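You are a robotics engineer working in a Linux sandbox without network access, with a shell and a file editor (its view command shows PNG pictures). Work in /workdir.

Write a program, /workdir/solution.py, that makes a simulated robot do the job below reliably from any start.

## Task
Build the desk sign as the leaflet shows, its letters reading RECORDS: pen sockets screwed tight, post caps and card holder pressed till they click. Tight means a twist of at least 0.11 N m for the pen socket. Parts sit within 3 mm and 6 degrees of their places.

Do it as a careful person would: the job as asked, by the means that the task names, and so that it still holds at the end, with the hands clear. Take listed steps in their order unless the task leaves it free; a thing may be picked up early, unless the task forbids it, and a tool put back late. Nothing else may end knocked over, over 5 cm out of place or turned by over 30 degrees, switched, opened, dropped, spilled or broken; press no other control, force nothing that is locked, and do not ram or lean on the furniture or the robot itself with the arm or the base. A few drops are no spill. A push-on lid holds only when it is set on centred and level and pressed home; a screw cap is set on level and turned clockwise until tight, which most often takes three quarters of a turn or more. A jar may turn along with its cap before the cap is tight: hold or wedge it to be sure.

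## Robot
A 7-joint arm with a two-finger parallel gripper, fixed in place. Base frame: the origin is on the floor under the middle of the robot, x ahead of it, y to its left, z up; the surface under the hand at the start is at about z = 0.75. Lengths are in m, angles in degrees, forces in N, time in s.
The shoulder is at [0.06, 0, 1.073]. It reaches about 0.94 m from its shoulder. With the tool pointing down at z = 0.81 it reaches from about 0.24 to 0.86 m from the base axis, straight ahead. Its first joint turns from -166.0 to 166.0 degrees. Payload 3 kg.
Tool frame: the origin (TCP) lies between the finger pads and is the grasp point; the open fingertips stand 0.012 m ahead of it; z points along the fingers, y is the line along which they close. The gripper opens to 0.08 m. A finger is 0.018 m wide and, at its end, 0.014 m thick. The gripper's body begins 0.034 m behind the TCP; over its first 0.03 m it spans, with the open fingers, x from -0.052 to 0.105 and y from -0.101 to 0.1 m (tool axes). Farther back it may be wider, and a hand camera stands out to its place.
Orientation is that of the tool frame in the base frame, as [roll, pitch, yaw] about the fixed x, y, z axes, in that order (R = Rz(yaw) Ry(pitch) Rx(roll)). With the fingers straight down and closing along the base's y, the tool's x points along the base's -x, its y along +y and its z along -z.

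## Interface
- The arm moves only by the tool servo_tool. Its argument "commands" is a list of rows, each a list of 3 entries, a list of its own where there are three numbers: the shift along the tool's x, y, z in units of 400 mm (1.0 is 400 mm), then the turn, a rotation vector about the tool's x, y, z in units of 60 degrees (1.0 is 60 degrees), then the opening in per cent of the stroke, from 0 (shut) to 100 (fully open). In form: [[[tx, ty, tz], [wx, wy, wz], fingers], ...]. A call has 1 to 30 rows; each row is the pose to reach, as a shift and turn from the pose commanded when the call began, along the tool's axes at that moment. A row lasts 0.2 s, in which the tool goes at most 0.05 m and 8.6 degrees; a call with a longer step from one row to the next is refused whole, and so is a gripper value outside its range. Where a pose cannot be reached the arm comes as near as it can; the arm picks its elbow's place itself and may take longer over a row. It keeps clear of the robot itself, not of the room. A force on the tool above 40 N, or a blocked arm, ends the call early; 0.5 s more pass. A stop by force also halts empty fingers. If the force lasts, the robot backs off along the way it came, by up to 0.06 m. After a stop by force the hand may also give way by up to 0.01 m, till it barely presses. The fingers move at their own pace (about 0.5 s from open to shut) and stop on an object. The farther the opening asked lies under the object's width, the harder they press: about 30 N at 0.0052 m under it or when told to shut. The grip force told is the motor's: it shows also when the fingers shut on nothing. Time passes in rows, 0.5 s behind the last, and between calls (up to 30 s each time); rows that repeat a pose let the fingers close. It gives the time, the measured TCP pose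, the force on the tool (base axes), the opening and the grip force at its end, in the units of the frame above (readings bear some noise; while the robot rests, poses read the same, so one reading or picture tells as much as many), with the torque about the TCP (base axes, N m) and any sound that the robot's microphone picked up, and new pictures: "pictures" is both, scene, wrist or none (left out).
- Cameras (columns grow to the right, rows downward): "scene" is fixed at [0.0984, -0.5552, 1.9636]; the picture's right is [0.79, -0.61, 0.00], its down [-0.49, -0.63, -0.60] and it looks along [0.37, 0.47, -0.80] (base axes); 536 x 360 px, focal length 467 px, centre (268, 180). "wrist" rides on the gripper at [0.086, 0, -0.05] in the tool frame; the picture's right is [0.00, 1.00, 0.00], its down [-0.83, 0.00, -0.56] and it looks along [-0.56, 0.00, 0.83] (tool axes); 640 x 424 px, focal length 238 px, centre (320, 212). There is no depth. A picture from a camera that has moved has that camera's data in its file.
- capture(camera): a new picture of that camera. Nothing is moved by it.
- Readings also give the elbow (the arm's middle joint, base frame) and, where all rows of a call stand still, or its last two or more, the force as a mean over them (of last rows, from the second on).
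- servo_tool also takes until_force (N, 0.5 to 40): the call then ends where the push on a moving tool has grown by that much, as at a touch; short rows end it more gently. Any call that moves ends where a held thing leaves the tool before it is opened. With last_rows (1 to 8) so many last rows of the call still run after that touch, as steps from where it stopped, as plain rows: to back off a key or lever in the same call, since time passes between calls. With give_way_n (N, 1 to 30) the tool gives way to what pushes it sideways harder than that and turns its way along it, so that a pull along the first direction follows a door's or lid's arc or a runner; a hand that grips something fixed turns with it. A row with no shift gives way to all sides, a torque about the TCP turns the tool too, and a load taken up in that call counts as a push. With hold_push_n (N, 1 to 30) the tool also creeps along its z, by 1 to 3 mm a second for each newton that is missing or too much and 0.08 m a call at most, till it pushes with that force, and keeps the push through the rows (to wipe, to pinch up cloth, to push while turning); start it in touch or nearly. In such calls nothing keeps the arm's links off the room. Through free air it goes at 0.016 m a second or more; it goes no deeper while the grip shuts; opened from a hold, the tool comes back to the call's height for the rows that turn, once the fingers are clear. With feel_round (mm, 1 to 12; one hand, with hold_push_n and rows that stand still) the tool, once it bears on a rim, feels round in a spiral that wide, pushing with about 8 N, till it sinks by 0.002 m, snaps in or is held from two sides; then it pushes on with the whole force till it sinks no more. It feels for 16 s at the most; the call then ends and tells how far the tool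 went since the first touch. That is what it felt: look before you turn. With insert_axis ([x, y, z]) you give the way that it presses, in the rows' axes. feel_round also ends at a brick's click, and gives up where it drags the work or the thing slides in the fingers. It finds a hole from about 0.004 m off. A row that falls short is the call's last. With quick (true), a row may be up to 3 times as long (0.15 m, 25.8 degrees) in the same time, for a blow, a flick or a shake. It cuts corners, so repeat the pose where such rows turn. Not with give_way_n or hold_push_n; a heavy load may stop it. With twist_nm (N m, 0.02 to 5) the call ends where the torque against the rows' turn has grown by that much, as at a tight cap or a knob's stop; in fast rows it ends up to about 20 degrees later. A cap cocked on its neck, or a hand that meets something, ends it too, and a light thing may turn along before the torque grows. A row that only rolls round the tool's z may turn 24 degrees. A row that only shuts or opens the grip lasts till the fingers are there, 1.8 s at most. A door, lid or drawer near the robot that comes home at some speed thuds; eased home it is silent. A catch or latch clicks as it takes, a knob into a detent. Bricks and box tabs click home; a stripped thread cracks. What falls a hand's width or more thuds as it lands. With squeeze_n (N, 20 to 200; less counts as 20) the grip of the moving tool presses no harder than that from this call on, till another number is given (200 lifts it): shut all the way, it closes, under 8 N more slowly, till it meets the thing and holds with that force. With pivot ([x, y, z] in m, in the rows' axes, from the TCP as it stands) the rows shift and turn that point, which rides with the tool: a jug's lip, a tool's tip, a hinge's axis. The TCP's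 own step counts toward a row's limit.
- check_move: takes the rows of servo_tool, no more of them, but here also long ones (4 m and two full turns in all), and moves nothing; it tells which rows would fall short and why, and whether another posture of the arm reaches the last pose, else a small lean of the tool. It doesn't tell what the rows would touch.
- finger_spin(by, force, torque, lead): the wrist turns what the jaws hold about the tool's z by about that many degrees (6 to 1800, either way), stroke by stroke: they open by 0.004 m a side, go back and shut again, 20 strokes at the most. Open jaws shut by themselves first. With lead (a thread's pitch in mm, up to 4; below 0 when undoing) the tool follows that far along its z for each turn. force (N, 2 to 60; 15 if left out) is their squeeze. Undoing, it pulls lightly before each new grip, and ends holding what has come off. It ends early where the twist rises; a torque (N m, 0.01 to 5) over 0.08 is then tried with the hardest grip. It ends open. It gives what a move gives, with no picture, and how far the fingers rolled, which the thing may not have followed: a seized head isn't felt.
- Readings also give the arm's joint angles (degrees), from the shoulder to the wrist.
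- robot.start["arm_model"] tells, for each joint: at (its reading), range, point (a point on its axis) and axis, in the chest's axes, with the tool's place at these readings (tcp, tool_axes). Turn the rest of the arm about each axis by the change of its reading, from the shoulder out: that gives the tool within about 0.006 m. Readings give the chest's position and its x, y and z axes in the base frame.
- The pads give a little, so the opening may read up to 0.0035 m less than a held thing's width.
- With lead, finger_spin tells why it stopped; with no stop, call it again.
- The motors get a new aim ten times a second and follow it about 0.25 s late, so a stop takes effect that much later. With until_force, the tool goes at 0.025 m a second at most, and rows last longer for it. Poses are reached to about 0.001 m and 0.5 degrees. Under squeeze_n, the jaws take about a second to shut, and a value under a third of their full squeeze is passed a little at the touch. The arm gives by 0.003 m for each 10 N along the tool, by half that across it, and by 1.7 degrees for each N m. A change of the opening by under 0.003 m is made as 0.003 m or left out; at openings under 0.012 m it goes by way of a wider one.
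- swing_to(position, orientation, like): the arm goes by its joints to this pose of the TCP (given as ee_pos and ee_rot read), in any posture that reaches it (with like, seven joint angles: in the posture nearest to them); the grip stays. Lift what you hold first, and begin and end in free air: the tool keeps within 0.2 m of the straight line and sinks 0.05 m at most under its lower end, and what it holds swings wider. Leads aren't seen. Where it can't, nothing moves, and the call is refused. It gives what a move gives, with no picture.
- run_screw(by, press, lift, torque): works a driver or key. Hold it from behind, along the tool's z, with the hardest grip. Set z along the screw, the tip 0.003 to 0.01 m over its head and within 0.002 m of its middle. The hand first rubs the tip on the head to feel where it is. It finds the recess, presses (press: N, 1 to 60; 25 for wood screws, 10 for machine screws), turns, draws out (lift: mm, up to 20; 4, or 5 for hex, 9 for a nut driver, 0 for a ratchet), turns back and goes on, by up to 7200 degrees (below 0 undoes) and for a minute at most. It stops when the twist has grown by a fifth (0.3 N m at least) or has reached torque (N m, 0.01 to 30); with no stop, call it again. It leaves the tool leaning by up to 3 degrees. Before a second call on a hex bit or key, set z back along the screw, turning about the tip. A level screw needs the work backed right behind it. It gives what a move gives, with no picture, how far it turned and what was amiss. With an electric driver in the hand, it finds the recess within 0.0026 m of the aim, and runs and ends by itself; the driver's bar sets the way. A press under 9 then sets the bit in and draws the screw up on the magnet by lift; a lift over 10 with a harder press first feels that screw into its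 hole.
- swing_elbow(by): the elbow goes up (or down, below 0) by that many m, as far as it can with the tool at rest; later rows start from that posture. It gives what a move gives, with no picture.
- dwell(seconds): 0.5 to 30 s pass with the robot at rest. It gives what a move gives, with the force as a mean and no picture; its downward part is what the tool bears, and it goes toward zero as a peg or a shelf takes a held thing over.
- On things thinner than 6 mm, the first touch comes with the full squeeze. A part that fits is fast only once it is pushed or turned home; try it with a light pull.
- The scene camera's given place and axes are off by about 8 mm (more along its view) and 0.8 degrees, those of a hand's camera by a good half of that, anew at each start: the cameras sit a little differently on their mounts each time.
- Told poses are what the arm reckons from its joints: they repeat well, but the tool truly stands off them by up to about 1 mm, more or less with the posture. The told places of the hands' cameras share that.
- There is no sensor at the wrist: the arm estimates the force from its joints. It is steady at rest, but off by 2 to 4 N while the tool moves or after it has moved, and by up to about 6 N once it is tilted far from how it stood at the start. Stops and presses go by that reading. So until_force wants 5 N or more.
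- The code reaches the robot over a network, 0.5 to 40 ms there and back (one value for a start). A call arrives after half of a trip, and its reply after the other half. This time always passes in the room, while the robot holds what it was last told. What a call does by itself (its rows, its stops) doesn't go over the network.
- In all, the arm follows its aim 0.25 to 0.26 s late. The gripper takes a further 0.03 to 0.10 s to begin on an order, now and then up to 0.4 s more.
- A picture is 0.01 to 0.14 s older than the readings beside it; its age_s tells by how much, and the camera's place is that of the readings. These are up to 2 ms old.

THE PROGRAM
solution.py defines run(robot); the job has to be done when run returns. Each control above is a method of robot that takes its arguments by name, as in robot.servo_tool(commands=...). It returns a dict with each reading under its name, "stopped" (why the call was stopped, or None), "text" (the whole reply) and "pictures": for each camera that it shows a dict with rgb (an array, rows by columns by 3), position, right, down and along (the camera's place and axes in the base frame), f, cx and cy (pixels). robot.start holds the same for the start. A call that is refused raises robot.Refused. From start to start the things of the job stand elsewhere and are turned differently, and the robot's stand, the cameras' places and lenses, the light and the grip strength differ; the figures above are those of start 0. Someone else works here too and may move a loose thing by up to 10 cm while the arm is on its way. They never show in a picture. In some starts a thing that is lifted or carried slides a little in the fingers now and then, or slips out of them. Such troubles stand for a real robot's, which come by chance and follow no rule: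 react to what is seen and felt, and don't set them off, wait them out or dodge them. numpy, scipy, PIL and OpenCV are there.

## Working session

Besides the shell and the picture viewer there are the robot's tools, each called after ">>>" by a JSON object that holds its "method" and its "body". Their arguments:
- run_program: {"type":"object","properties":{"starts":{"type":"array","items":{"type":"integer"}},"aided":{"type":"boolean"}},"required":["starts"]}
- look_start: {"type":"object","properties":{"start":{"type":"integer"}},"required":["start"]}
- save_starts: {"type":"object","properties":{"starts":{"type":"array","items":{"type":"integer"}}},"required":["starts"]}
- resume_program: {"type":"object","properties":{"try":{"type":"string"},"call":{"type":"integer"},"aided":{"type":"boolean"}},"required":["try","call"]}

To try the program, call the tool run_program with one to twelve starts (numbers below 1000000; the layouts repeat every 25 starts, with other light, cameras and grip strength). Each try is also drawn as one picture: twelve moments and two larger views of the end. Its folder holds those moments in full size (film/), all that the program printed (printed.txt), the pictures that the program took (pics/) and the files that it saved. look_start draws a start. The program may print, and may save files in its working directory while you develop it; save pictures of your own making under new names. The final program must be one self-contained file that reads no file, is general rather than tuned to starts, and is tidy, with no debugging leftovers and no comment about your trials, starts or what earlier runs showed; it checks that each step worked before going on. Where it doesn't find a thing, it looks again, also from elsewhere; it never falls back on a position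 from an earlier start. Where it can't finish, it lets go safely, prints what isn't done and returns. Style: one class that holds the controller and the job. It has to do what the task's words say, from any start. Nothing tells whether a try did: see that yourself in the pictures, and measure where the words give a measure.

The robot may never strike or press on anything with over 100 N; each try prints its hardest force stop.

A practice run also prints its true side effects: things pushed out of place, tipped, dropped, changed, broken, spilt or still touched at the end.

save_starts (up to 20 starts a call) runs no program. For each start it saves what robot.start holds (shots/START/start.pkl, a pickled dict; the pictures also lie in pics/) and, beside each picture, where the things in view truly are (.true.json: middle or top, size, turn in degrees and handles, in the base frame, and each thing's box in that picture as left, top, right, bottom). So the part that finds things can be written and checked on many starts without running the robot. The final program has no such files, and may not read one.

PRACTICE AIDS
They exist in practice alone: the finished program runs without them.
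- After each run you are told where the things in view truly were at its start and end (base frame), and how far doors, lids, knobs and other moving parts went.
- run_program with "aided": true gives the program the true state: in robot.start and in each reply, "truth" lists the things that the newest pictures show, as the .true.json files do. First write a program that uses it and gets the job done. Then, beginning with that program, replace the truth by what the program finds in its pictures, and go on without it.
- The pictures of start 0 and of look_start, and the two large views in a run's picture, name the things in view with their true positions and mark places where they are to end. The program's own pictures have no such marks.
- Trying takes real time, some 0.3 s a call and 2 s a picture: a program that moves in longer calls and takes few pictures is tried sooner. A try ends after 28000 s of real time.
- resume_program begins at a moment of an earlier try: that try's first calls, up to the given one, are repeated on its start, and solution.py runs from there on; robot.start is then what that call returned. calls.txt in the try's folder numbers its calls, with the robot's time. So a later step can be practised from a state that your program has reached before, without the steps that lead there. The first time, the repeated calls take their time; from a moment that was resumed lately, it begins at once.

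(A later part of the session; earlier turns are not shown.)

```bash
cd /workdir; cat src/c_parts.py src/e_arm.py src/a_geom.py
```

```text
# ---------------------------------------------------------------- the things
# Sizes are in mm. A thing's frame has its origin under its middle, z up and y to its back.

DESK = 0.75
NO_BOXES = np.zeros((0, 4, 4))
SAME = np.eye(4)[None]


def make_shape(edges, boxes, hides_itself=False, round=False, pivot=None, **more):
    boxes = np.vstack(boxes)
    ends = corners(boxes)
    centre = (ends.min(0) + ends.max(0)) / 2
    return Record(edges=np.vstack(edges), boxes=boxes, hides_itself=hides_itself, round=round, centre=centre,
                  pivot=centre if pivot is None else pivot, size=np.ptp(ends, axis=0), **more)


PLINTH_TOP, TRAY_TOP = 24, 14
SLOTS = [(40 * k, -60) for k in range(-3, 4)]
STUDS = [(76, -6), (130, -6)]
POST_HOLES = [(-89.5, 58), (89.5, 58)]
POT_SEAT, HOLDER_SEAT, INKPOT_SEAT = (-126, -6), (-51, -6), (20, -6)

PLINTH = make_shape(
    [recess(rectangle(27, 17, *slot), 14, 22) for slot in SLOTS]
    + [recess(rectangle(19.4, 19.4, *hole), 8, 22) for hole in POST_HOLES]
    + [recess(outline, 16, 22) for outline in (
        circle(37, *POT_SEAT), rectangle(51, 31.2, *HOLDER_SEAT), rectangle(32, 25.1, *INKPOT_SEAT))]
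    + [moved_edges(at(*stud), prism(circle(6.2), PLINTH_TOP, 32.3)[::2]) for stud in STUDS],
    [block(320, 160, 0, PLINTH_TOP)] + [block(6, 6, 0, 33, at(*stud)) for stud in STUDS])

LETTER_TRAY = make_shape([prism(rectangle(260, 240), 0, TRAY_TOP, 4)], [block(260, 240, 0, TRAY_TOP)])
FITTINGS_TRAY = make_shape(
    [LETTER_TRAY.edges, prism(rectangle(109, 29, -65, 85), TRAY_TOP, 32, 4),
     prism(rectangle(109, 29, 70, 85), TRAY_TOP, 50, 4)],
    [LETTER_TRAY.boxes, block(110, 30, 0, 32, at(-65, 85)), block(110, 30, 0, 50, at(70, 85))], True)

SLOPE = turn('x', 52.5)
LEAFLET = make_shape(
    [moved_edges(SLOPE, edge_rows([*a, 4], [*b, 4], UP, UP, HOLLOW, -out, 4))
     for a, b, out, _ in sides(rectangle(425, 320, 0, 162))],
    [box((-214, 214), (0, 335), (-200, 5), SLOPE)])

# Seen from the plinth: the desk, and the room that the hand leaves to what else stands on it.
SURROUNDINGS = np.vstack([
    box((-1500, 1500), (-500, 900), (-100, 0)), box((0, 400), (0, 470), (0, 100), at(494, -55, 0, -5)),
    box((-900, -520), (150, 420), (0, 90)), box((-900, 900), (360, 900), (0, 330))])


def spins(step):
    return np.array([turn('z', angle) for angle in range(0, 360, step)])


def with_flip(poses, height):
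    """The poses, and the same with the part end over end."""
    return np.vstack([poses, poses @ at(z=height) @ turn('x', 180)])


def jaw_faces(width, breadth, low, high, heights, frame=np.eye(4), cost=0.0):
    """Two faces to grip, width apart along the frame's y; the heights are where on them."""
    return Record(width=width * MM, breadth=breadth, low=low, high=high, heights=heights, frame=frame, cost=cost)


def make_part(name, count, colour, edges, boxes, twins, faces, ways=SAME, hides_itself=False, **more):
    """Twins are the turns that leave a part the same; ways are those that only keep its outline."""
    more = {'fill': 0.75, 'probes': (7,), 'squeeze': 200, 'bother': 6, 'wobble': 0.01, 'labels': ' ',
            'prints': [], 'tells': [], **more}
    return make_shape(edges, boxes, hides_itself, len(twins) > 4, name=name, count=count, colour=colour,
                      twins=twins, ways=ways, faces=faces, cache={}, **more)


ACROSS = turn('z', 90)
HOLDER_SECTION = [(-15, 0), (15, 0), (15, 34), (7, 34), (7, 12), (-7, 12), (-7, 34), (-15, 34)]

SOCKET = make_part(
    'pen socket', 2, 'brass', [prism(circle(22), 0, 48)], [drum(22, 0, 48)], spins(15),
    [jaw_faces(22, 8, 0, 48, (8, 16, 24, 32, 40)),
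     jaw_faces(48, 16, -8, 8, (0,), at(z=24) @ turn('x', 90), 1.5)], with_flip(SAME, 48))
POST = make_part(
    'post', 2, 'steel', [prism(rectangle(18, 18), 0, 88, 3)], [block(18, 18, 0, 88)], SAME,
    [jaw_faces(18, 18, 0, 88, (10, 27, 44, 61, 78), frame, cost) for frame, cost in ((np.eye(4), 0), (ACROSS, 0.3))],
    with_flip(spins(90), 88), fill=0.2, probes=(10, 84))
PLATE = make_part(
    'name plate', 1, 'teal', [prism(rectangle(172, 5), 0, 60, 4)], [block(172, 5, 0, 60)], spins(180),
    [jaw_faces(5, 130, 0, 60, (10, 30, 48), at(-21))], with_flip(SAME, 60), fill=0.4, bother=np.inf)
CAP = make_part(
    'post cap', 2, 'brass', [prism(rectangle(25, 25), 0, 14)], [block(25, 25, 0, 14)], spins(90),
    [jaw_faces(25, 25, 0, 14, (7,))], with_flip(SAME, 14))
HOLDER = make_part(
    'card holder', 1, 'grey',
    [moved_edges(ACROSS @ turn('x', 90), prism(HOLDER_SECTION, -25, 25)),
     *(edge_rows([*a, 12], [*b, 12], out, out, HOLLOW) for a, b, out, _ in sides(rectangle(50, 30)))],
    [block(50, 30, 0, 12), box((-25, 25), (-15, -7), (0, 34)), box((-25, 25), (7, 15), (0, 34))], spins(180),
    [jaw_faces(30, 50, 0, 34, (10, 17, 24)), jaw_faces(50, 8, 0, 34, (10, 17, 24), ACROSS @ at(11), 0.5)],
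    hides_itself=True)
INKPOT = make_part(
    'inkpot', 1, 'violet', [prism(rectangle(29, 22.3), 0, 37), prism(circle(21), 37, 53.5)],
    [block(30, 23, 0, 38), drum(21, 38, 54)], spins(180),
    [jaw_faces(23, 28, 0, 37, (12, 20, 28)), jaw_faces(30, 21, 0, 37, (12, 20, 28), ACROSS, 0.3)],
    hides_itself=True, fill=0.3)
POT = make_part(
    'clip pot', 1, 'orange', [prism(circle(35.7), 0, 34)], [drum(36, 0, 34)], spins(15),
    [jaw_faces(36, 8, 0, 34, (10, 17, 24))], with_flip(SAME, 34))
PACK = make_part(
    'card pack', 1, 'mint', [prism(rectangle(88, 12), 0, 52, 3)], [block(88, 12, 0, 52)], spins(180),
    [jaw_faces(12, 88, 0, 52, (10, 26, 42)), jaw_faces(52, 12, -44, 44, (-32, 0, 32), at(z=26) @ turn('y', 90) @ ACROSS, 3.0)],
    with_flip(SAME, 52), squeeze=20, bother=20)
LETTER = make_part(
    'letter', 7, 'ivory', [prism(rectangle(25.8, 15.8), 0, 44)], [block(26, 16, 0, 44)], SAME,
    [jaw_faces(16, 26, 0, 44, (7, 14, 22, 30, 37)), jaw_faces(26, 16, 0, 44, (7, 14, 22, 30, 37), ACROSS, 0.3)],
    with_flip(spins(180), 44))
RED_PEN, BLUE_PEN = (make_part(
    f'{colour} pen', 1, colour, [barrel(10, 10, 16, 100), barrel(10, 7.4, 100, 131), mouth(circle(7), 131.5)],
    [drum(10, 0, 132)], spins(15), [jaw_faces(10, 8, 0, 132, (66, 92, 112))], with_flip(SAME, 132),
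    bother=np.inf, wobble=3, pivot=33 * MM * UP)
    for colour in ('red', 'blue'))
PARTS = [PLATE, PACK, RED_PEN, BLUE_PEN, POST, INKPOT, POT, SOCKET, CAP, HOLDER, LETTER]

# Where the trays have seats for parts: the tray, the part and its pose in the tray.
BERTHS = ([(0, LETTER, at(x, -85, 8)) for x in (-90, -30, 30, 90)] + [(0, LETTER, at(x, -20, 8)) for x in (-60, 0, 60)]
          + [(0, POST, at(x, 48, 8)) for x in (-95, -40)]
          + [(0, PLATE, at(0, 100, 8)), (1, PACK, at(-65, 85, 18))]
          + [(1, pen, at(x, 85, 18)) for x in (39, 99) for pen in (RED_PEN, BLUE_PEN)])

# ---------------------------------------------------------------- the arm

CAMERA = pose((0.086, 0, -0.05)) @ turn('y', -34.2) @ turn('z', 90)     # on the hand, as told
FINGERTIP, WIDE = 12 * MM, 80 * MM
HAND_BODY = np.vstack([
    box((-22, 22), (-102, 102), (-50, -34)), box((-27, 27), (-102, 102), (-70, -50)),
    box((-33, 33), (-102, 102), (-105, -70)), box((-45, 45), (-92, 92), (-155, -100)),
    box((-53, -20), (-32, 32), (-85, -43)), box((25, 85), (-9, 9), (-92, -58)), box((-17, 17), (-12, 12), (-28, 1), CAMERA)])
SHUT_FINGERS = np.vstack([box((-wide, wide), side * np.array(y), z) for side in (-1, 1) for wide, y, z in (
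    (9.5, (0, 14.7), (-13, 12.3)), (11, (2.5, 21), (-21, -9)), (11, (2.5, 27), (-40, -21)))])
FACING = np.array([1.0, 0.0, 0.0])
OPEN_FINGERS = make_shape(      # their lines that face the camera, by y and z, and the side that is paler
    [edge_rows([9, side * y0, z0], [9, side * y1, z1], FACING, FACING, HOLLOW, (0, side * paler, 0), 1.5)
     for side in (-1, 1) for y0, z0, y1, z1, paler in (
         (49.3, -5, 49.3, 9, 1), (54.4, -5, 54.4, 9, -1), (40.5, 9.7, 54, 9.7, 0), (47.4, -5.9, 40, -12.3, 1), (56.3, -6, 65, -19.5, -1))],
    [block(18, 108, -20, 10)])


def finger_boxes(gap):
    """The fingers at an opening, or at each of a list of openings."""
    boxes = np.tile(SHUT_FINGERS, np.shape(gap) + (1, 1, 1))
    boxes[..., 1, 3] += np.multiply.outer(gap, np.sign(SHUT_FINGERS[:, 1, 3])) / 2
    return boxes


def arm_model(start):
    """The joints' axes and the tool's pose at the start readings, in the base frame."""
    model = start['arm_model']
    chest = pose(start['chest position'], Rotation.from_matrix(np.array(start['chest axes']).T).as_matrix())
    tool = pose(model['tcp'], Rotation.from_matrix(np.array(model['tool_axes']).T).as_matrix())
    axes = unit(np.array(model['axis'])) @ chest[:3, :3].T
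    return Record(axes=axes, points=place(chest, model['point']), tool=chest @ tool,
                  skews=np.cross(axes[:, None], -np.eye(3)),
                  angles=np.array(model['at']), limits=np.array(model['range']).T)


def forward(arm, q):
    """For a stack of joint angles: the tool's poses, the joints' axes and points on them."""
    R, p = np.tile(np.eye(3), (len(q), 1, 1)), np.zeros((len(q), 3))
    axes, points = [], []
    for angle, axis, K, point in zip(np.radians(q - arm.angles).T, arm.axes, arm.skews, arm.points):
        axes.append(R @ axis)
        points.append(R @ point + p)
        R = R @ (np.eye(3) + np.sin(angle)[:, None, None] * K + (1 - np.cos(angle))[:, None, None] * (K @ K))
        p = points[-1] - R @ point
    T = np.tile(np.eye(4), (len(q), 1, 1))
    T[:, :3, :3], T[:, :3, 3] = R, p
    return T @ arm.tool, np.stack(axes, 1), np.stack(points, 1)


def follow(arm, q, paths):
    """The joint angles along paths (step, path, 4, 4) with the least joint motion, and the miss."""
    q, trail, miss = np.array(q, float), [], 0.0
    for goals in paths:
        for _ in range(3):
            T, axes, points = forward(arm, q)
            error = np.c_[goals[:, :3, 3] - T[:, :3, 3],
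                          0.5 * np.cross(T[:, :3, :3], goals[:, :3, :3], axis=1).sum(2)]
            J = np.concatenate([np.cross(axes, T[:, None, :3, 3] - points), axes], 2)
            step = (J @ np.linalg.solve(J.swapaxes(1, 2) @ J + 1e-4 * np.eye(6), error[..., None]))[..., 0]
            q = q + np.clip(np.degrees(step), -25, 25)
        trail.append(q)
        miss = np.maximum(miss, norm(error))
    return np.array(trail), miss


def joint_room(arm, q):
    """How many degrees the joints are from their ends, and elbow and wrist from being straight."""
    room = np.minimum(q - arm.limits[0], arm.limits[1] - q).min(-1)
    return np.minimum(room, np.minimum(q[..., 3] - 30, q[..., 5] - 6))


def arm_clearance(arm, q, boxes):
    """The least gap of the forearm and wrist, taken as balls, to the boxes."""
    T, axes, points = forward(arm, q)
    elbow, wrist, along, side = points[:, 3], points[:, 4], axes[:, 4], axes[:, 5]
    housing = [T[:, :3, 3] - back * T[:, :3, 2] for back in (0.16, 0.19, 0.22, 0.245)]
    balls = [(elbow, 0.10), (wrist - 0.33 * along, 0.08), (wrist - 0.25 * along, 0.07), (wrist, 0.058),
             ((wrist + housing[1]) / 2, 0.06)] + [(centre, 0.052) for centre in housing]
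    balls += [(wrist + 0.072 * side - back * along, 0.058) for back in (0, 0.06, 0.12, 0.18)]
    centres, radii = zip(*balls)
    return (point_gaps(np.stack(centres, 1), boxes).min(2) - radii).min(1)


def yaw_and_lean(T):
    """A hand pose as the yaw of the upright hand and the turn that then leans it."""
    axis = np.cross(-UP, T[:3, 2])
    lean = unit(axis) * np.arctan2(norm(axis), -T[2, 2])
    yaw = heading(-Rotation.from_rotvec(-lean).apply(T[:3, 0]))
    return yaw, turn('z', -yaw)[:3, :3] @ lean


def blend(A, B, shares, long_way=False):
    """Poses between two poses of the hand: straight in place, even in yaw and in lean."""
    (yaw_a, lean_a), (yaw_b, lean_b) = yaw_and_lean(A), yaw_and_lean(B)
    swing = wrap(yaw_b - yaw_a)
    swing -= long_way * np.copysign(360, swing)
    shares = np.asarray(shares, float)[:, None]
    R = (Rotation.from_rotvec((yaw_a + shares * swing) * UP, degrees=True)
         * Rotation.from_rotvec(lean_a + shares * (lean_b - lean_a)) * Rotation.from_rotvec([0, np.pi, 0]))
    out = np.tile(np.eye(4), (len(shares), 1, 1))
    out[:, :3, :3], out[:, :3, 3] = R.as_matrix(), A[:3, 3] + shares * (B[:3, 3] - A[:3, 3])
    return out


def waypoints(A, B, long_way=False, stride=0.035, swing=7.0):
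    """The poses from A (left out) to B, at most stride and swing apart."""
    rough = blend(A, B, np.linspace(0, 1, 9), long_way)
    angle = 8 * max(norm(turn_between(a, b)) for a, b in zip(rough, rough[1:]))
    count = max(1, int(np.ceil(max(norm(B[:3, 3] - A[:3, 3]) / stride, angle / swing))))
    return blend(A, B, np.arange(1, count + 1) / count, long_way)


def postures(arm, tools):
    """Joint angles for each tool pose with the elbow up, and how much room the joints have."""
    paths, seeds = [], []
    for T in tools:
        bearing = heading(T[:3, 3] - arm.points[0])
        yaw = bearing + np.clip(wrap(yaw_and_lean(T)[0] - bearing - 45), -160, 160) + 45
        seeds.append([bearing, 25, 0, 120, 0, 35, bearing - yaw])
        paths.append(blend(hand(T[:3, 3], yaw), T, [0, 0, 0.2, 0.4, 0.6, 0.8, 1, 1]))
    paths = np.array(paths).swapaxes(0, 1)
    q = follow(arm, seeds, paths[:-1])[0][-1]
    (q,), miss = follow(arm, q, paths[-1:])
    q = wrap(q - arm.limits.mean(0)) + arm.limits.mean(0)
    return q, np.where(miss < 0.002, joint_room(arm, q), -99)

"""Builds the desk sign with one arm and the camera on its hand.

Every part is found by fitting its outline to wrist pictures, taken by a grip that is
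checked against a model of the desk, stood up first if it lies, and set into the plinth.
Lengths are in m and angles in degrees; poses are 4 x 4 matrices in the base frame.
"""
import itertools

import cv2
import numpy as np
from scipy.optimize import linear_sum_assignment
from scipy.spatial.transform import Rotation

MM = 0.001
UP = np.array([0.0, 0.0, 1.0])


class Record:
    """Named values that belong together."""

    def __init__(self, **values):
        vars(self).update(values)


# ---------------------------------------------------------------- poses

def pose(p=(0, 0, 0), R=None):
    T = np.eye(4)
    T[:3, 3] = p
    if R is not None:
        T[:3, :3] = R
    return T


def turn(axis, angle):
    """The pose that turns by angle about 'x', 'y' or 'z'."""
    i, j = {'x': (1, 2), 'y': (2, 0), 'z': (0, 1)}[axis]
    T = np.eye(4)
    T[i, i] = T[j, j] = np.cos(np.radians(angle))
    T[j, i] = np.sin(np.radians(angle))
    T[i, j] = -T[j, i]
    return T


def at(x=0.0, y=0.0, z=0.0, yaw=0.0):
    """A level pose, its place given in mm."""
    return pose(np.array([x, y, z]) * MM) @ turn('z', yaw)


def inverse(T):
    return pose(-T[:3, :3].T @ T[:3, 3], T[:3, :3].T)


def place(T, points):
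    return np.asarray(points) @ T[:3, :3].T + T[:3, 3]


def shifted(T, by):
    """A pose, or a stack of poses, moved by a vector."""
    return T + (pose(by) - np.eye(4))


def nudged(T, twist, centre):
    """T after a shift twist[:3] and a turn twist[3:] (radians) about centre."""
    R = Rotation.from_rotvec(twist[3:]).as_matrix()
    return pose(centre + twist[:3] - R @ centre, R) @ T


def turn_between(A, B):
    """The rotation vector (base axes, degrees) that takes the axes of A to those of B."""
    return Rotation.from_matrix(B[:3, :3] @ A[:3, :3].T).as_rotvec(degrees=True)


def heading(v):
    return np.degrees(np.arctan2(v[1], v[0]))


def wrap(angle):
    return (angle + 180.0) % 360.0 - 180.0


def norm(v):
    return np.linalg.norm(v, axis=-1)


def unit(v):
    return v / np.maximum(norm(v), 1e-12)[..., None]


def hand(p, yaw, tilt=0.0):
    """Fingers down with the camera looking along yaw; tilt swings the fingers that way."""
    return pose(p) @ turn('z', yaw) @ turn('y', 180.0 - tilt)
```

```bash
cd /workdir; cat src/g_take.py src/f_find.py
```

```text
# ---------------------------------------------------------------- grips

PLAY = 6 * MM       # by how much the open fingers are at least wider than a part
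REGRIP = 3.0        # what it costs to put a part down and take it anew
SLIDE = 5.0         # what it costs to slide a part or a tray to where there is more room
ASKEW = 6.0         # what a grip costs more that isn't square to the part
PAD = np.array([(x, 0, z) for x in (-7.2, -3.6, 0, 3.6, 7.2) for z in (-6, -2, 2, 6, 10)]) * MM


def grips(kind):
    """The ways to hold a part: the tool's poses in its frame (by twin and grip), widths and costs."""
    if 'grips' not in kind.cache:
        found = []
        for face in kind.faces:
            halves = (inverse(face.frame) @ kind.twins @ face.frame)[:, 1, 1]
            flips = (0,) if halves.min() < -0.99 else (0, 180)
            for height, back, angle, flip in itertools.product(face.heights, (0, 4, 8, 12), range(0, 360, 15), flips):
                T = at(z=height) @ turn('y', angle) @ turn('z', flip) @ at(z=-back)
                x, _, z = place(T, PAD).T / MM
                touching = (np.abs(x) < face.breadth / 2) & (z > face.low) & (z < face.high)
                share, T = touching.mean() / min(face.breadth / 14, 1), face.frame @ T
                if share > 0.35:
                    lever = norm(T[:3, 3] - kind.centre) / 0.05
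                    cost = face.cost + 3 * max(1 - share, 0) ** 2 + lever ** 2 + back / 100
                    found.append((T, face.width, cost, PAD[touching].mean(0)))
        T, width, cost, touch = map(np.array, zip(*found))
        free = clearance(moved_boxes(T, HAND_BODY), kind.boxes, 5 * MM) >= 5 * MM
        kind.cache['grips'] = Record(T=kind.twins[:, None] @ T[free], width=width[free], cost=cost[free], touch=touch[free])
    return kind.cache['grips']


def tilt_of(tools):
    return np.degrees(np.arccos(np.clip(-tools[..., 2, 2], -1, 1)))


def slant_cost(tools, most_tilt=65, most_lean=0.05):
    """What it costs that the fingers don't point down and don't close level."""
    tilt, lean = tilt_of(tools), np.abs(tools[..., 2, 1])
    return np.where((tilt < most_tilt) & (lean < lean.min() + most_lean), (tilt / 45) ** 2 + 10 * lean ** 2, np.inf)


def way_out(tools):
    """The direction, as near to up as may be, in which the open fingers slide off a part."""
    return unit(UP - tools[..., 2:3, 1] * tools[..., :3, 1])


def tightness(tools, opening, world, wanted=4 * MM, least=0.5 * MM):
    """What each pose of the hand costs for want of room; where it would touch, there is no end to it."""
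    cost, roomy = np.full(len(tools), np.inf), wanted + 11 * MM
    fingers = clearance(moved_boxes(tools, finger_boxes(opening)), world, wanted)
    free = np.flatnonzero(fingers > least)
    body = clearance(moved_boxes(tools[free], HAND_BODY), world, roomy)
    leaning = np.abs(tools[free, 2, 1]) > 0.05
    for back in (0.015, 0.03, 0.05):
        higher = tools[free[leaning]]
        higher[:, :3, 3] += back * way_out(higher)
        body[leaning] = np.minimum(body[leaning], clearance(moved_boxes(higher, HAND_BODY), world, roomy))
    cost[free] = np.where(body > least + MM, 4 * (1 - fingers[free] / wanted) ** 2 + 4 * (1 - body / roomy) ** 2, np.inf)
    return cost


def steady_sides(kind):
    """The sides on which a part rests safely, with what each grip costs to take it from there and to put it there.

    To be put there it may also be let go at a lean, from which it drops flat.
    """
    if 'sides' not in kind.cache:
        kind.cache['sides'] = []
        for side in SIDES:
            size = np.ptp(corners(moved_boxes(side, kind.boxes)), axis=0)
            if min(size[:2]) > 0.13 * size[2]:
                leans = [('x', 0)] + [(axis, angle) for axis, foot in zip('yx', size) for angle in (15, -15, 30, -30)
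                                      if abs(angle) < 0.55 * heading([size[2], foot])]
                poses = np.array([set_down(kind, turn(*lean) @ side, np.zeros(3)) for lean in leans])
                risks = np.array([abs(angle) / 8 for _, angle in leans])
                tools = poses[:, None, None] @ grips(kind).T
                cost = slant_cost(tools) + risks[:, None, None]
                cost[np.isfinite(cost)] += tightness(tools[np.isfinite(cost)], WIDE / 2, SURROUNDINGS[:1])
                kind.cache['sides'].append(Record(T=poses[0], poses=poses, risks=risks, take=cost[0], put=cost.min((0, 1))))
    return kind.cache['sides']


def ways_home(kind, seating, direct):
    """For each grip, what it costs from there to the seat and the rest on the way, if one is needed.

    A rest is a side to lay the part on, with the next grip and the cost from there. All are given, too.
    """
    options = grips(kind)
    to_go, then = seating + options.cost, np.full(len(seating), None)
    for last in (False, False, False, True):
        again = [side.take + to_go for side in steady_sides(kind)]
        stops = [Record(side=side, grip=options.T.reshape(-1, 4, 4)[cost.argmin()], cost=REGRIP + cost.min())
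                 for side, cost in zip(steady_sides(kind), again)]
        if last and not direct:
            to_go = np.full(len(seating), np.inf)
        for stop in stops:
            total = options.cost + stop.side.put + stop.cost
            then[total < to_go] = stop
            to_go = np.minimum(to_go, total)
    return to_go, then, stops


def lay_down(thing, side):
    """The best way to let the held thing go on a side: its cost, its pose then, and its pose at rest."""
    poses = side.poses[:, None] @ thing.kind.twins
    tools = (poses @ inverse(thing.in_hand)).reshape(-1, 4, 4)
    cost = (tilt_of(tools) / 45) ** 2 + 30 * tools[:, 2, 1] ** 2 + np.repeat(side.risks, poses.shape[1])
    cost += np.minimum(tightness(tools, WIDE / 2, SURROUNDINGS[:1], least=-2 * MM), 50)
    lean, twin = np.unravel_index(cost.argmin(), poses.shape[:2])
    return cost.min(), poses[lean, twin], poses[0, twin]


def rough_grips(thing, count=25000):
    """Grips that are askew to a loose thing, which turns into them or is caught by its corners.

    Gives the hand's poses, the openings and the costs.
    """
    options, chance = grips(thing.kind), np.random.default_rng(0)
    tools = thing.T @ options.T
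    cost = slant_cost(tools, 65, 0.4) + options.cost
    odds = np.exp(-cost.ravel() / 3)
    twin, grip = np.unravel_index(chance.choice(odds.size, count, p=odds / odds.sum()), cost.shape)
    tools = tools[twin, grip]
    pivot = tools[:, :3, 3] + np.einsum('nij,nj->ni', tools[:, :3, :3], options.touch[grip])
    lever = norm((pivot - middle(thing))[:, :2])
    skew, tilt, lean, sink = chance.uniform(-1, 1, (4, count, 1))
    skew = np.radians(skew * (50 - 0.5 * lever[:, None] / MM))
    R = (Rotation.from_rotvec(skew * UP) * Rotation.from_rotvec(0.13 * tilt * tools[:, :3, 1] + 0.1 * lean * tools[:, :3, 0]))
    tools[:, :3, 3] = pivot + R.apply(tools[:, :3, 3] - pivot + 2 * MM * sink * tools[:, :3, 2])
    tools[:, :3, :3] = R.as_matrix() @ tools[:, :3, :3]
    skew, foot = np.abs(skew[:, 0]), (22 + 25 * np.sin(np.radians(tilt_of(tools)))) * MM
    whole = 2 * np.abs(np.einsum('nkj,nj->nk', corners(boxes_of(thing)) - tools[:, None, :3, 3], tools[:, :3, 1])).max(1)
    opening = np.minimum(whole, (options.width[grip] + foot * np.sin(skew)) / np.cos(skew)) + PLAY
    some = opening < WIDE
    return tools[some], opening[some], (cost[twin, grip] + (skew / 0.5) ** 2 * (1 + lever / (8 * MM)))[some]


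def bearing_on(points, tilts):
    """Poses of the hand in which the lowest edge of the fingertips lies on one of the points."""
    tools = np.array([hand((0, 0, 0), yaw, tilt) @ at(-9 * np.sign(tilt), 0, -FINGERTIP / MM)
                      for yaw in range(0, 360, 15) for tilt in tilts])
    return np.vstack([shifted(tools, point) for point in points])


def sliding_holds(thing):
    """Poses of the hand to slide a part by: each lot with its costs, its directions and whether it rakes.

    The fingertips bear on the part's top or, across the axis of one that would roll, rake it from behind.
    """
    boxes, axis = boxes_of(thing), thing.T[:3, 2]
    height = np.ptp(corners(boxes)[:, 2])
    lies, tilts = abs(axis[2]) < 0.5, range(-55, 56, 5) if height < 40 * MM else [0]
    spine = middle(thing) + np.outer(np.arange(-16, 17, 8) * MM if lies else [0], axis * [1, 1, 0])
    poses = bearing_on(spine + height / 2 * UP, tilts)
    if not (thing.kind.round and lies):
        ways = (thing.T @ SIDES[np.abs(thing.T[2, :3] @ SIDES[:, :3, 2].T).argmax()] @ spins(30))[:, :3, 0]
        yield poses, 0, unit(ways * [1, 1, 0]), False
        return
    yield poses, 3 * (poses[:, :3, 1] @ axis) ** 8, unit(np.outer([1, -1], axis * [1, 1, 0])), False
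    for way in unit(np.cross([axis, -axis], UP)):
        poses = bearing_on(np.vstack([spine + high * height * UP - back * MM * way
                                      for high in (0, 0.22) for back in np.arange(-1, 17, 3) + height / 2 / MM]), tilts)
        poses = poses[np.abs(poses[:, :3, 1] @ axis) > 0.8]
        gaps = clearance(moved_boxes(poses, finger_boxes(0)), boxes, 4 * MM)
        poses = poses[(gaps > 1.5 * MM) & (gaps < 4 * MM)]
        yield poses, 8 * (poses[:, :3, 1] @ way) ** 2, [way], True


def squared_up(thing):
    """A thing's pose; if it is round and lies, rolled so that two of its faces to grip stand upright."""
    if not thing.kind.round or abs(thing.T[2, 2]) > 0.97:
        return thing.T
    return thing.T @ turn('z', wrap(24 * heading(thing.T[2, :2])) / 24)


# ---------------------------------------------------------------- the leaflet's steps

def make_seat(kind, T, depth, how='insert', hosts=(), label=' ', most_tilt=32):
    """A part's pose on the plinth, how deep it goes in (mm), and the seats of the parts that take it."""
    return Record(kind=kind, T=T, depth=depth * MM, how=how, hosts=hosts, label=label, most_tilt=most_tilt)


SOCKET_SEATS = [make_seat(SOCKET, at(*stud, PLINTH_TOP), 9, 'screw', most_tilt=1) for stud in STUDS]
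POST_SEATS = [make_seat(POST, at(*hole, 8, yaw), 16) for hole, yaw in zip(POST_HOLES, (0, 180))]
CARD_SEAT = make_seat(HOLDER, at(*HOLDER_SEAT, 16), 8, 'press')
SEATS = [
    *SOCKET_SEATS, *POST_SEATS, make_seat(PLATE, at(0, 58, 24), 72, hosts=POST_SEATS),
    *(make_seat(CAP, at(*hole, 88), 8, 'press', [post]) for hole, post in zip(POST_HOLES, POST_SEATS)),
    CARD_SEAT, make_seat(INKPOT, at(*INKPOT_SEAT, 16), 8), make_seat(POT, at(*POT_SEAT, 16), 8),
    make_seat(PACK, at(*HOLDER_SEAT, 28), 22, hosts=[CARD_SEAT]),
    *(make_seat(LETTER, at(*slot, 14), 10, label=letter) for slot, letter in zip(SLOTS, WORD)),
    *(make_seat(pen, at(*stud, 38), 34, hosts=[socket], most_tilt=95)
      for pen, stud, socket in zip((RED_PEN, BLUE_PEN), STUDS, SOCKET_SEATS))]

# ---------------------------------------------------------------- finding the parts

SIDES = np.array([np.eye(4), *(turn(axis, a) for axis in 'xy' for a in (90, -90)), turn('x', 180)])


def make_thing(kind, T, score=1.0):
    return Record(kind=kind, T=T, score=score, in_hand=None, bother=getattr(kind, 'bother', np.inf),
                  evidence=np.zeros((len(kind.ways), len(kind.labels))) if kind in PARTS else None)


def boxes_of(*things):
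    return np.vstack([NO_BOXES] + [moved_boxes(thing.T, thing.kind.boxes) for thing in things])


def middle(thing):
    return place(thing.T, thing.kind.centre)


def shift_all(things, by):
    for thing in things:
        thing.T = shifted(thing.T, by)


def spun(T, centre, axis, angle):
    return nudged(T, np.r_[0, 0, 0, np.radians(angle) * np.asarray(axis)], centre)


def set_down(kind, T, point):
    """The pose with the axes of T that has the part's underside over the point."""
    T = pose(R=T[:3, :3])
    low = corners(moved_boxes(T, kind.boxes))[:, 2].min()
    return shifted(T, point - [*place(T, kind.centre)[:2], low])


def plinth_site(picture):
    """Roughly where the dark plinth lies between its two wooden trays, by the room's camera."""
    view, line = make_view(picture), np.arange(-1.1, 1.105, 0.01)
    X = np.stack(np.meshgrid(0.3 + line, line, [DESK + 0.015], indexing='ij'), -1)[:, :, 0]
    colours = sample(view.rgb, project(view, X)).astype(np.float32)
    warm = colours[..., 0] - colours[..., 2]
    warm = ramp(warm / np.percentile(warm[colours.any(-1)], 97), 0.2, 0.5).astype(np.float32)
    near, sites = grid(500, 10).reshape(101, 101, 3), []
    for yaw in range(-180, 180, 3):
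        u, v, _ = place(turn('z', -yaw), near / MM).transpose(2, 0, 1)
        kernel = 0
        for left, right, front, back, weight in ((-440, -210, -95, 130, 1), (205, 445, -95, 130, 1), (-155, 155, -80, 75, -1),
                                                 (-450, 450, -200, -120, -1), (-520, -460, -100, 130, -0.3)):
            area = (u > left) & (u < right) & (v > front) & (v < back)
            kernel = kernel + weight * area / area.sum()
        vote = cv2.filter2D(warm, -1, kernel, borderType=cv2.BORDER_CONSTANT) - 9 * (X @ turn('z', yaw)[:3, 1] < 0.2)
        sites.append((vote.max(), yaw, X.reshape(-1, 3)[vote.argmax()]))
    _, yaw, point = max(sites, key=lambda site: site[0])
    return pose([*point[:2], DESK]) @ turn('z', yaw)


def rests(kind):
    """For each side that a part can lie on, its turns that look different."""
    if 'rests' not in kind.cache:
        groups, seen, alike = [], np.zeros((0, 3, 3)), np.vstack(kind.ways[:, None] @ kind.twins)
        for side in SIDES:
            group = []
            for T in spins(10) @ side:
                if not (np.einsum('ij,nij->n', T[:3, :3], seen) > 2.98).any():
                    group.append(T)
                    seen = np.vstack([seen, (T @ alike)[:, :3, :3]])
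            groups += [group] * bool(group)
        kind.cache['rests'] = groups
    return kind.cache['rests']


def best_views(views, kind, T, blockers, count):
    """The nearest of the views that show most of a part."""
    centre = place(T, kind.centre)
    views = [view for view in views if in_frame(view, project(view, centre))]
    worth = [edges_in_view(kind, T, view, blockers, 40).share ** 2 / norm(view.T[:3, 3] - centre) for view in views]
    return [views[k] for k in np.argsort(worth)[::-1][:count] if worth[k] > 0.2 * max(worth)]


def likeness(kind, T, views, blockers):
    """How much the pictures look like the part at that pose, from 0 to 1."""
    match, fill, halo, shown = [], [], [], 0.0
    for view in views:
        edges = edges_in_view(kind, T, view, blockers, 200)
        if len(edges.X):
            offset, clear = seek_edges(view, edges, 2)
            like, rim = paint(view, kind.colour), edges.inward != 0
            inner = project(view, 0.65 * edges.X + 0.35 * place(T, kind.centre))
            outer = edges.pixels - 4 * edges.inward[:, None] * edges.normal
            match.extend(np.minimum(1.5 * clear / (1 + (offset / 0.9) ** 2), 1))
            fill.extend(sample(like, inner[None])[0] / 255)
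            halo.extend(sample(like, outer[None])[0][rim] / 255)
            shown += edges.share
    if len(halo) < 12:
        return 0.0
    return np.mean(match) * min(np.mean(fill) / kind.fill, 1) * (1 - 0.7 * np.mean(halo)) * min(shown / 0.8, 1)


def leans_in_hole(kind, T):
    return kind.wobble > 1 and T[2, 2] > 0.9


def leanings(kind, T):
    """The poses in which a pen may lean in the hole where it stands."""
    upright = pose(place(T, kind.pivot)) @ turn('z', heading(T[:3, 0]))
    return [upright @ turn('x', a) @ turn('y', b) @ pose(-kind.pivot)
            for a, b, _ in grid(12, 1.5) / MM if np.hypot(a, b) < 13]


def refined(kind, T, views, blockers):
    """The part fitted to the views: leaning as it does in T, unless it plainly doesn't."""
    if leans_in_hole(kind, T):
        T = best_start(kind, leanings(kind, T), views, blockers, grid(2, 2))[0]
    level = fit(kind, T, views, blockers, FLAT, (3, 3, 2, 2))[0]
    free = fit(kind, level, views, blockers, FREE, (3, 3, 3, 2, 2))[0]
    level, free = (make_thing(kind, U, likeness(kind, U, views, blockers)) for U in (level, free))
    return free if free.score > 1.15 * level.score else level


def colour_spots(kind, ground, height, views, blockers):
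    """The points, so high over a grid, at which the views agree on a patch of the part's colour; the best first."""
    points = ground + height * UP
    total, weight = np.zeros(points.shape[:2]), np.zeros(points.shape[:2]) + 3
    for view in views:
        eye, pixels = view.T[:3, 3], project(view, points)
        shows = in_frame(view, pixels) & (norm(points - eye) < 0.5) & (eye[2] > points[..., 2] + 0.02)
        if shows.any():
            sight = points[shows] - eye
            shows[shows] = in_sight(view, points[shows] - sight / sight[:, 2:] * (height - 7 * MM), blockers)
            near = shows * norm(points - eye) ** -2.0
            total, weight = total + near * sample(paint(view, kind.colour), pixels) / 255, weight + near
    agreed = cv2.GaussianBlur(total / weight, (0, 0), 1.5) / kind.fill
    agreed -= cv2.GaussianBlur(agreed, (0, 0), 10)
    peaks = (agreed >= cv2.dilate(agreed, np.ones((7, 7)))) & (agreed > 0.15)
    return points[peaks][np.argsort(-agreed[peaks])]


def guess_at(kind, spot, levels, views, blockers):
    """The likeliest poses of a part that rests near the spot on one of the levels."""
    views = best_views(views, kind, set_down(kind, np.eye(4), np.r_[spot[:2], max(levels)]), blockers, 4)
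    shifts = grid(min(max(kind.size) / MM / 2, 20), 2, (np.array(levels) - levels[0]) / MM)
    starts = [best_start(kind, [set_down(kind, T, np.r_[spot[:2], levels[0]]) for T in group], views, blockers, shifts)
              for group in rests(kind)]
    top = max(vote for _, vote in starts)
    return [refined(kind, T, views, blockers) for T, vote in starts if vote > max(0.8 * top, 0.15)]


def guess_leaning(kind, centre, views, blockers):
    """The likeliest poses of a part that has its middle near the centre and may lean any way."""
    views = best_views(views, kind, pose(centre - kind.centre), blockers, 3)
    starts, shifts = [], grid(12, 3, range(-12, 13, 3))
    for group, lean in itertools.product(rests(kind), (20, 40)):
        turns = [way @ turn('x', lean) @ way.T @ T for T in group[::2] for way in spins(45)]
        poses = [shifted(T, centre - place(T, kind.centre)) for T in turns]
        starts.append(best_start(kind, poses, views, blockers, shifts, 40))
    starts.sort(key=lambda start: -start[1])
    return [refined(kind, fit(kind, T, views, blockers, FREE, (6, 5, 4, 4))[0], views, blockers) for T, _ in starts[:4]]


def alike(a, b):
    """Whether two things are the same part in much the same pose."""
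    if a.kind is not b.kind or norm(middle(a) - middle(b)) > 8 * MM:
        return False
    return np.einsum('ij,nij->n', a.T[:3, :3], (b.T @ np.vstack(b.kind.ways[:, None] @ b.kind.twins))[:, :3, :3]).max() > 2.9


def overlap(a, b):
    """Whether two things would be in one another."""
    if norm(middle(a) - middle(b)) > (norm(a.kind.size) + norm(b.kind.size)) / 2:
        return False
    return clearance(boxes_of(a)[None], boxes_of(b), 0)[0] < -4 * MM
```

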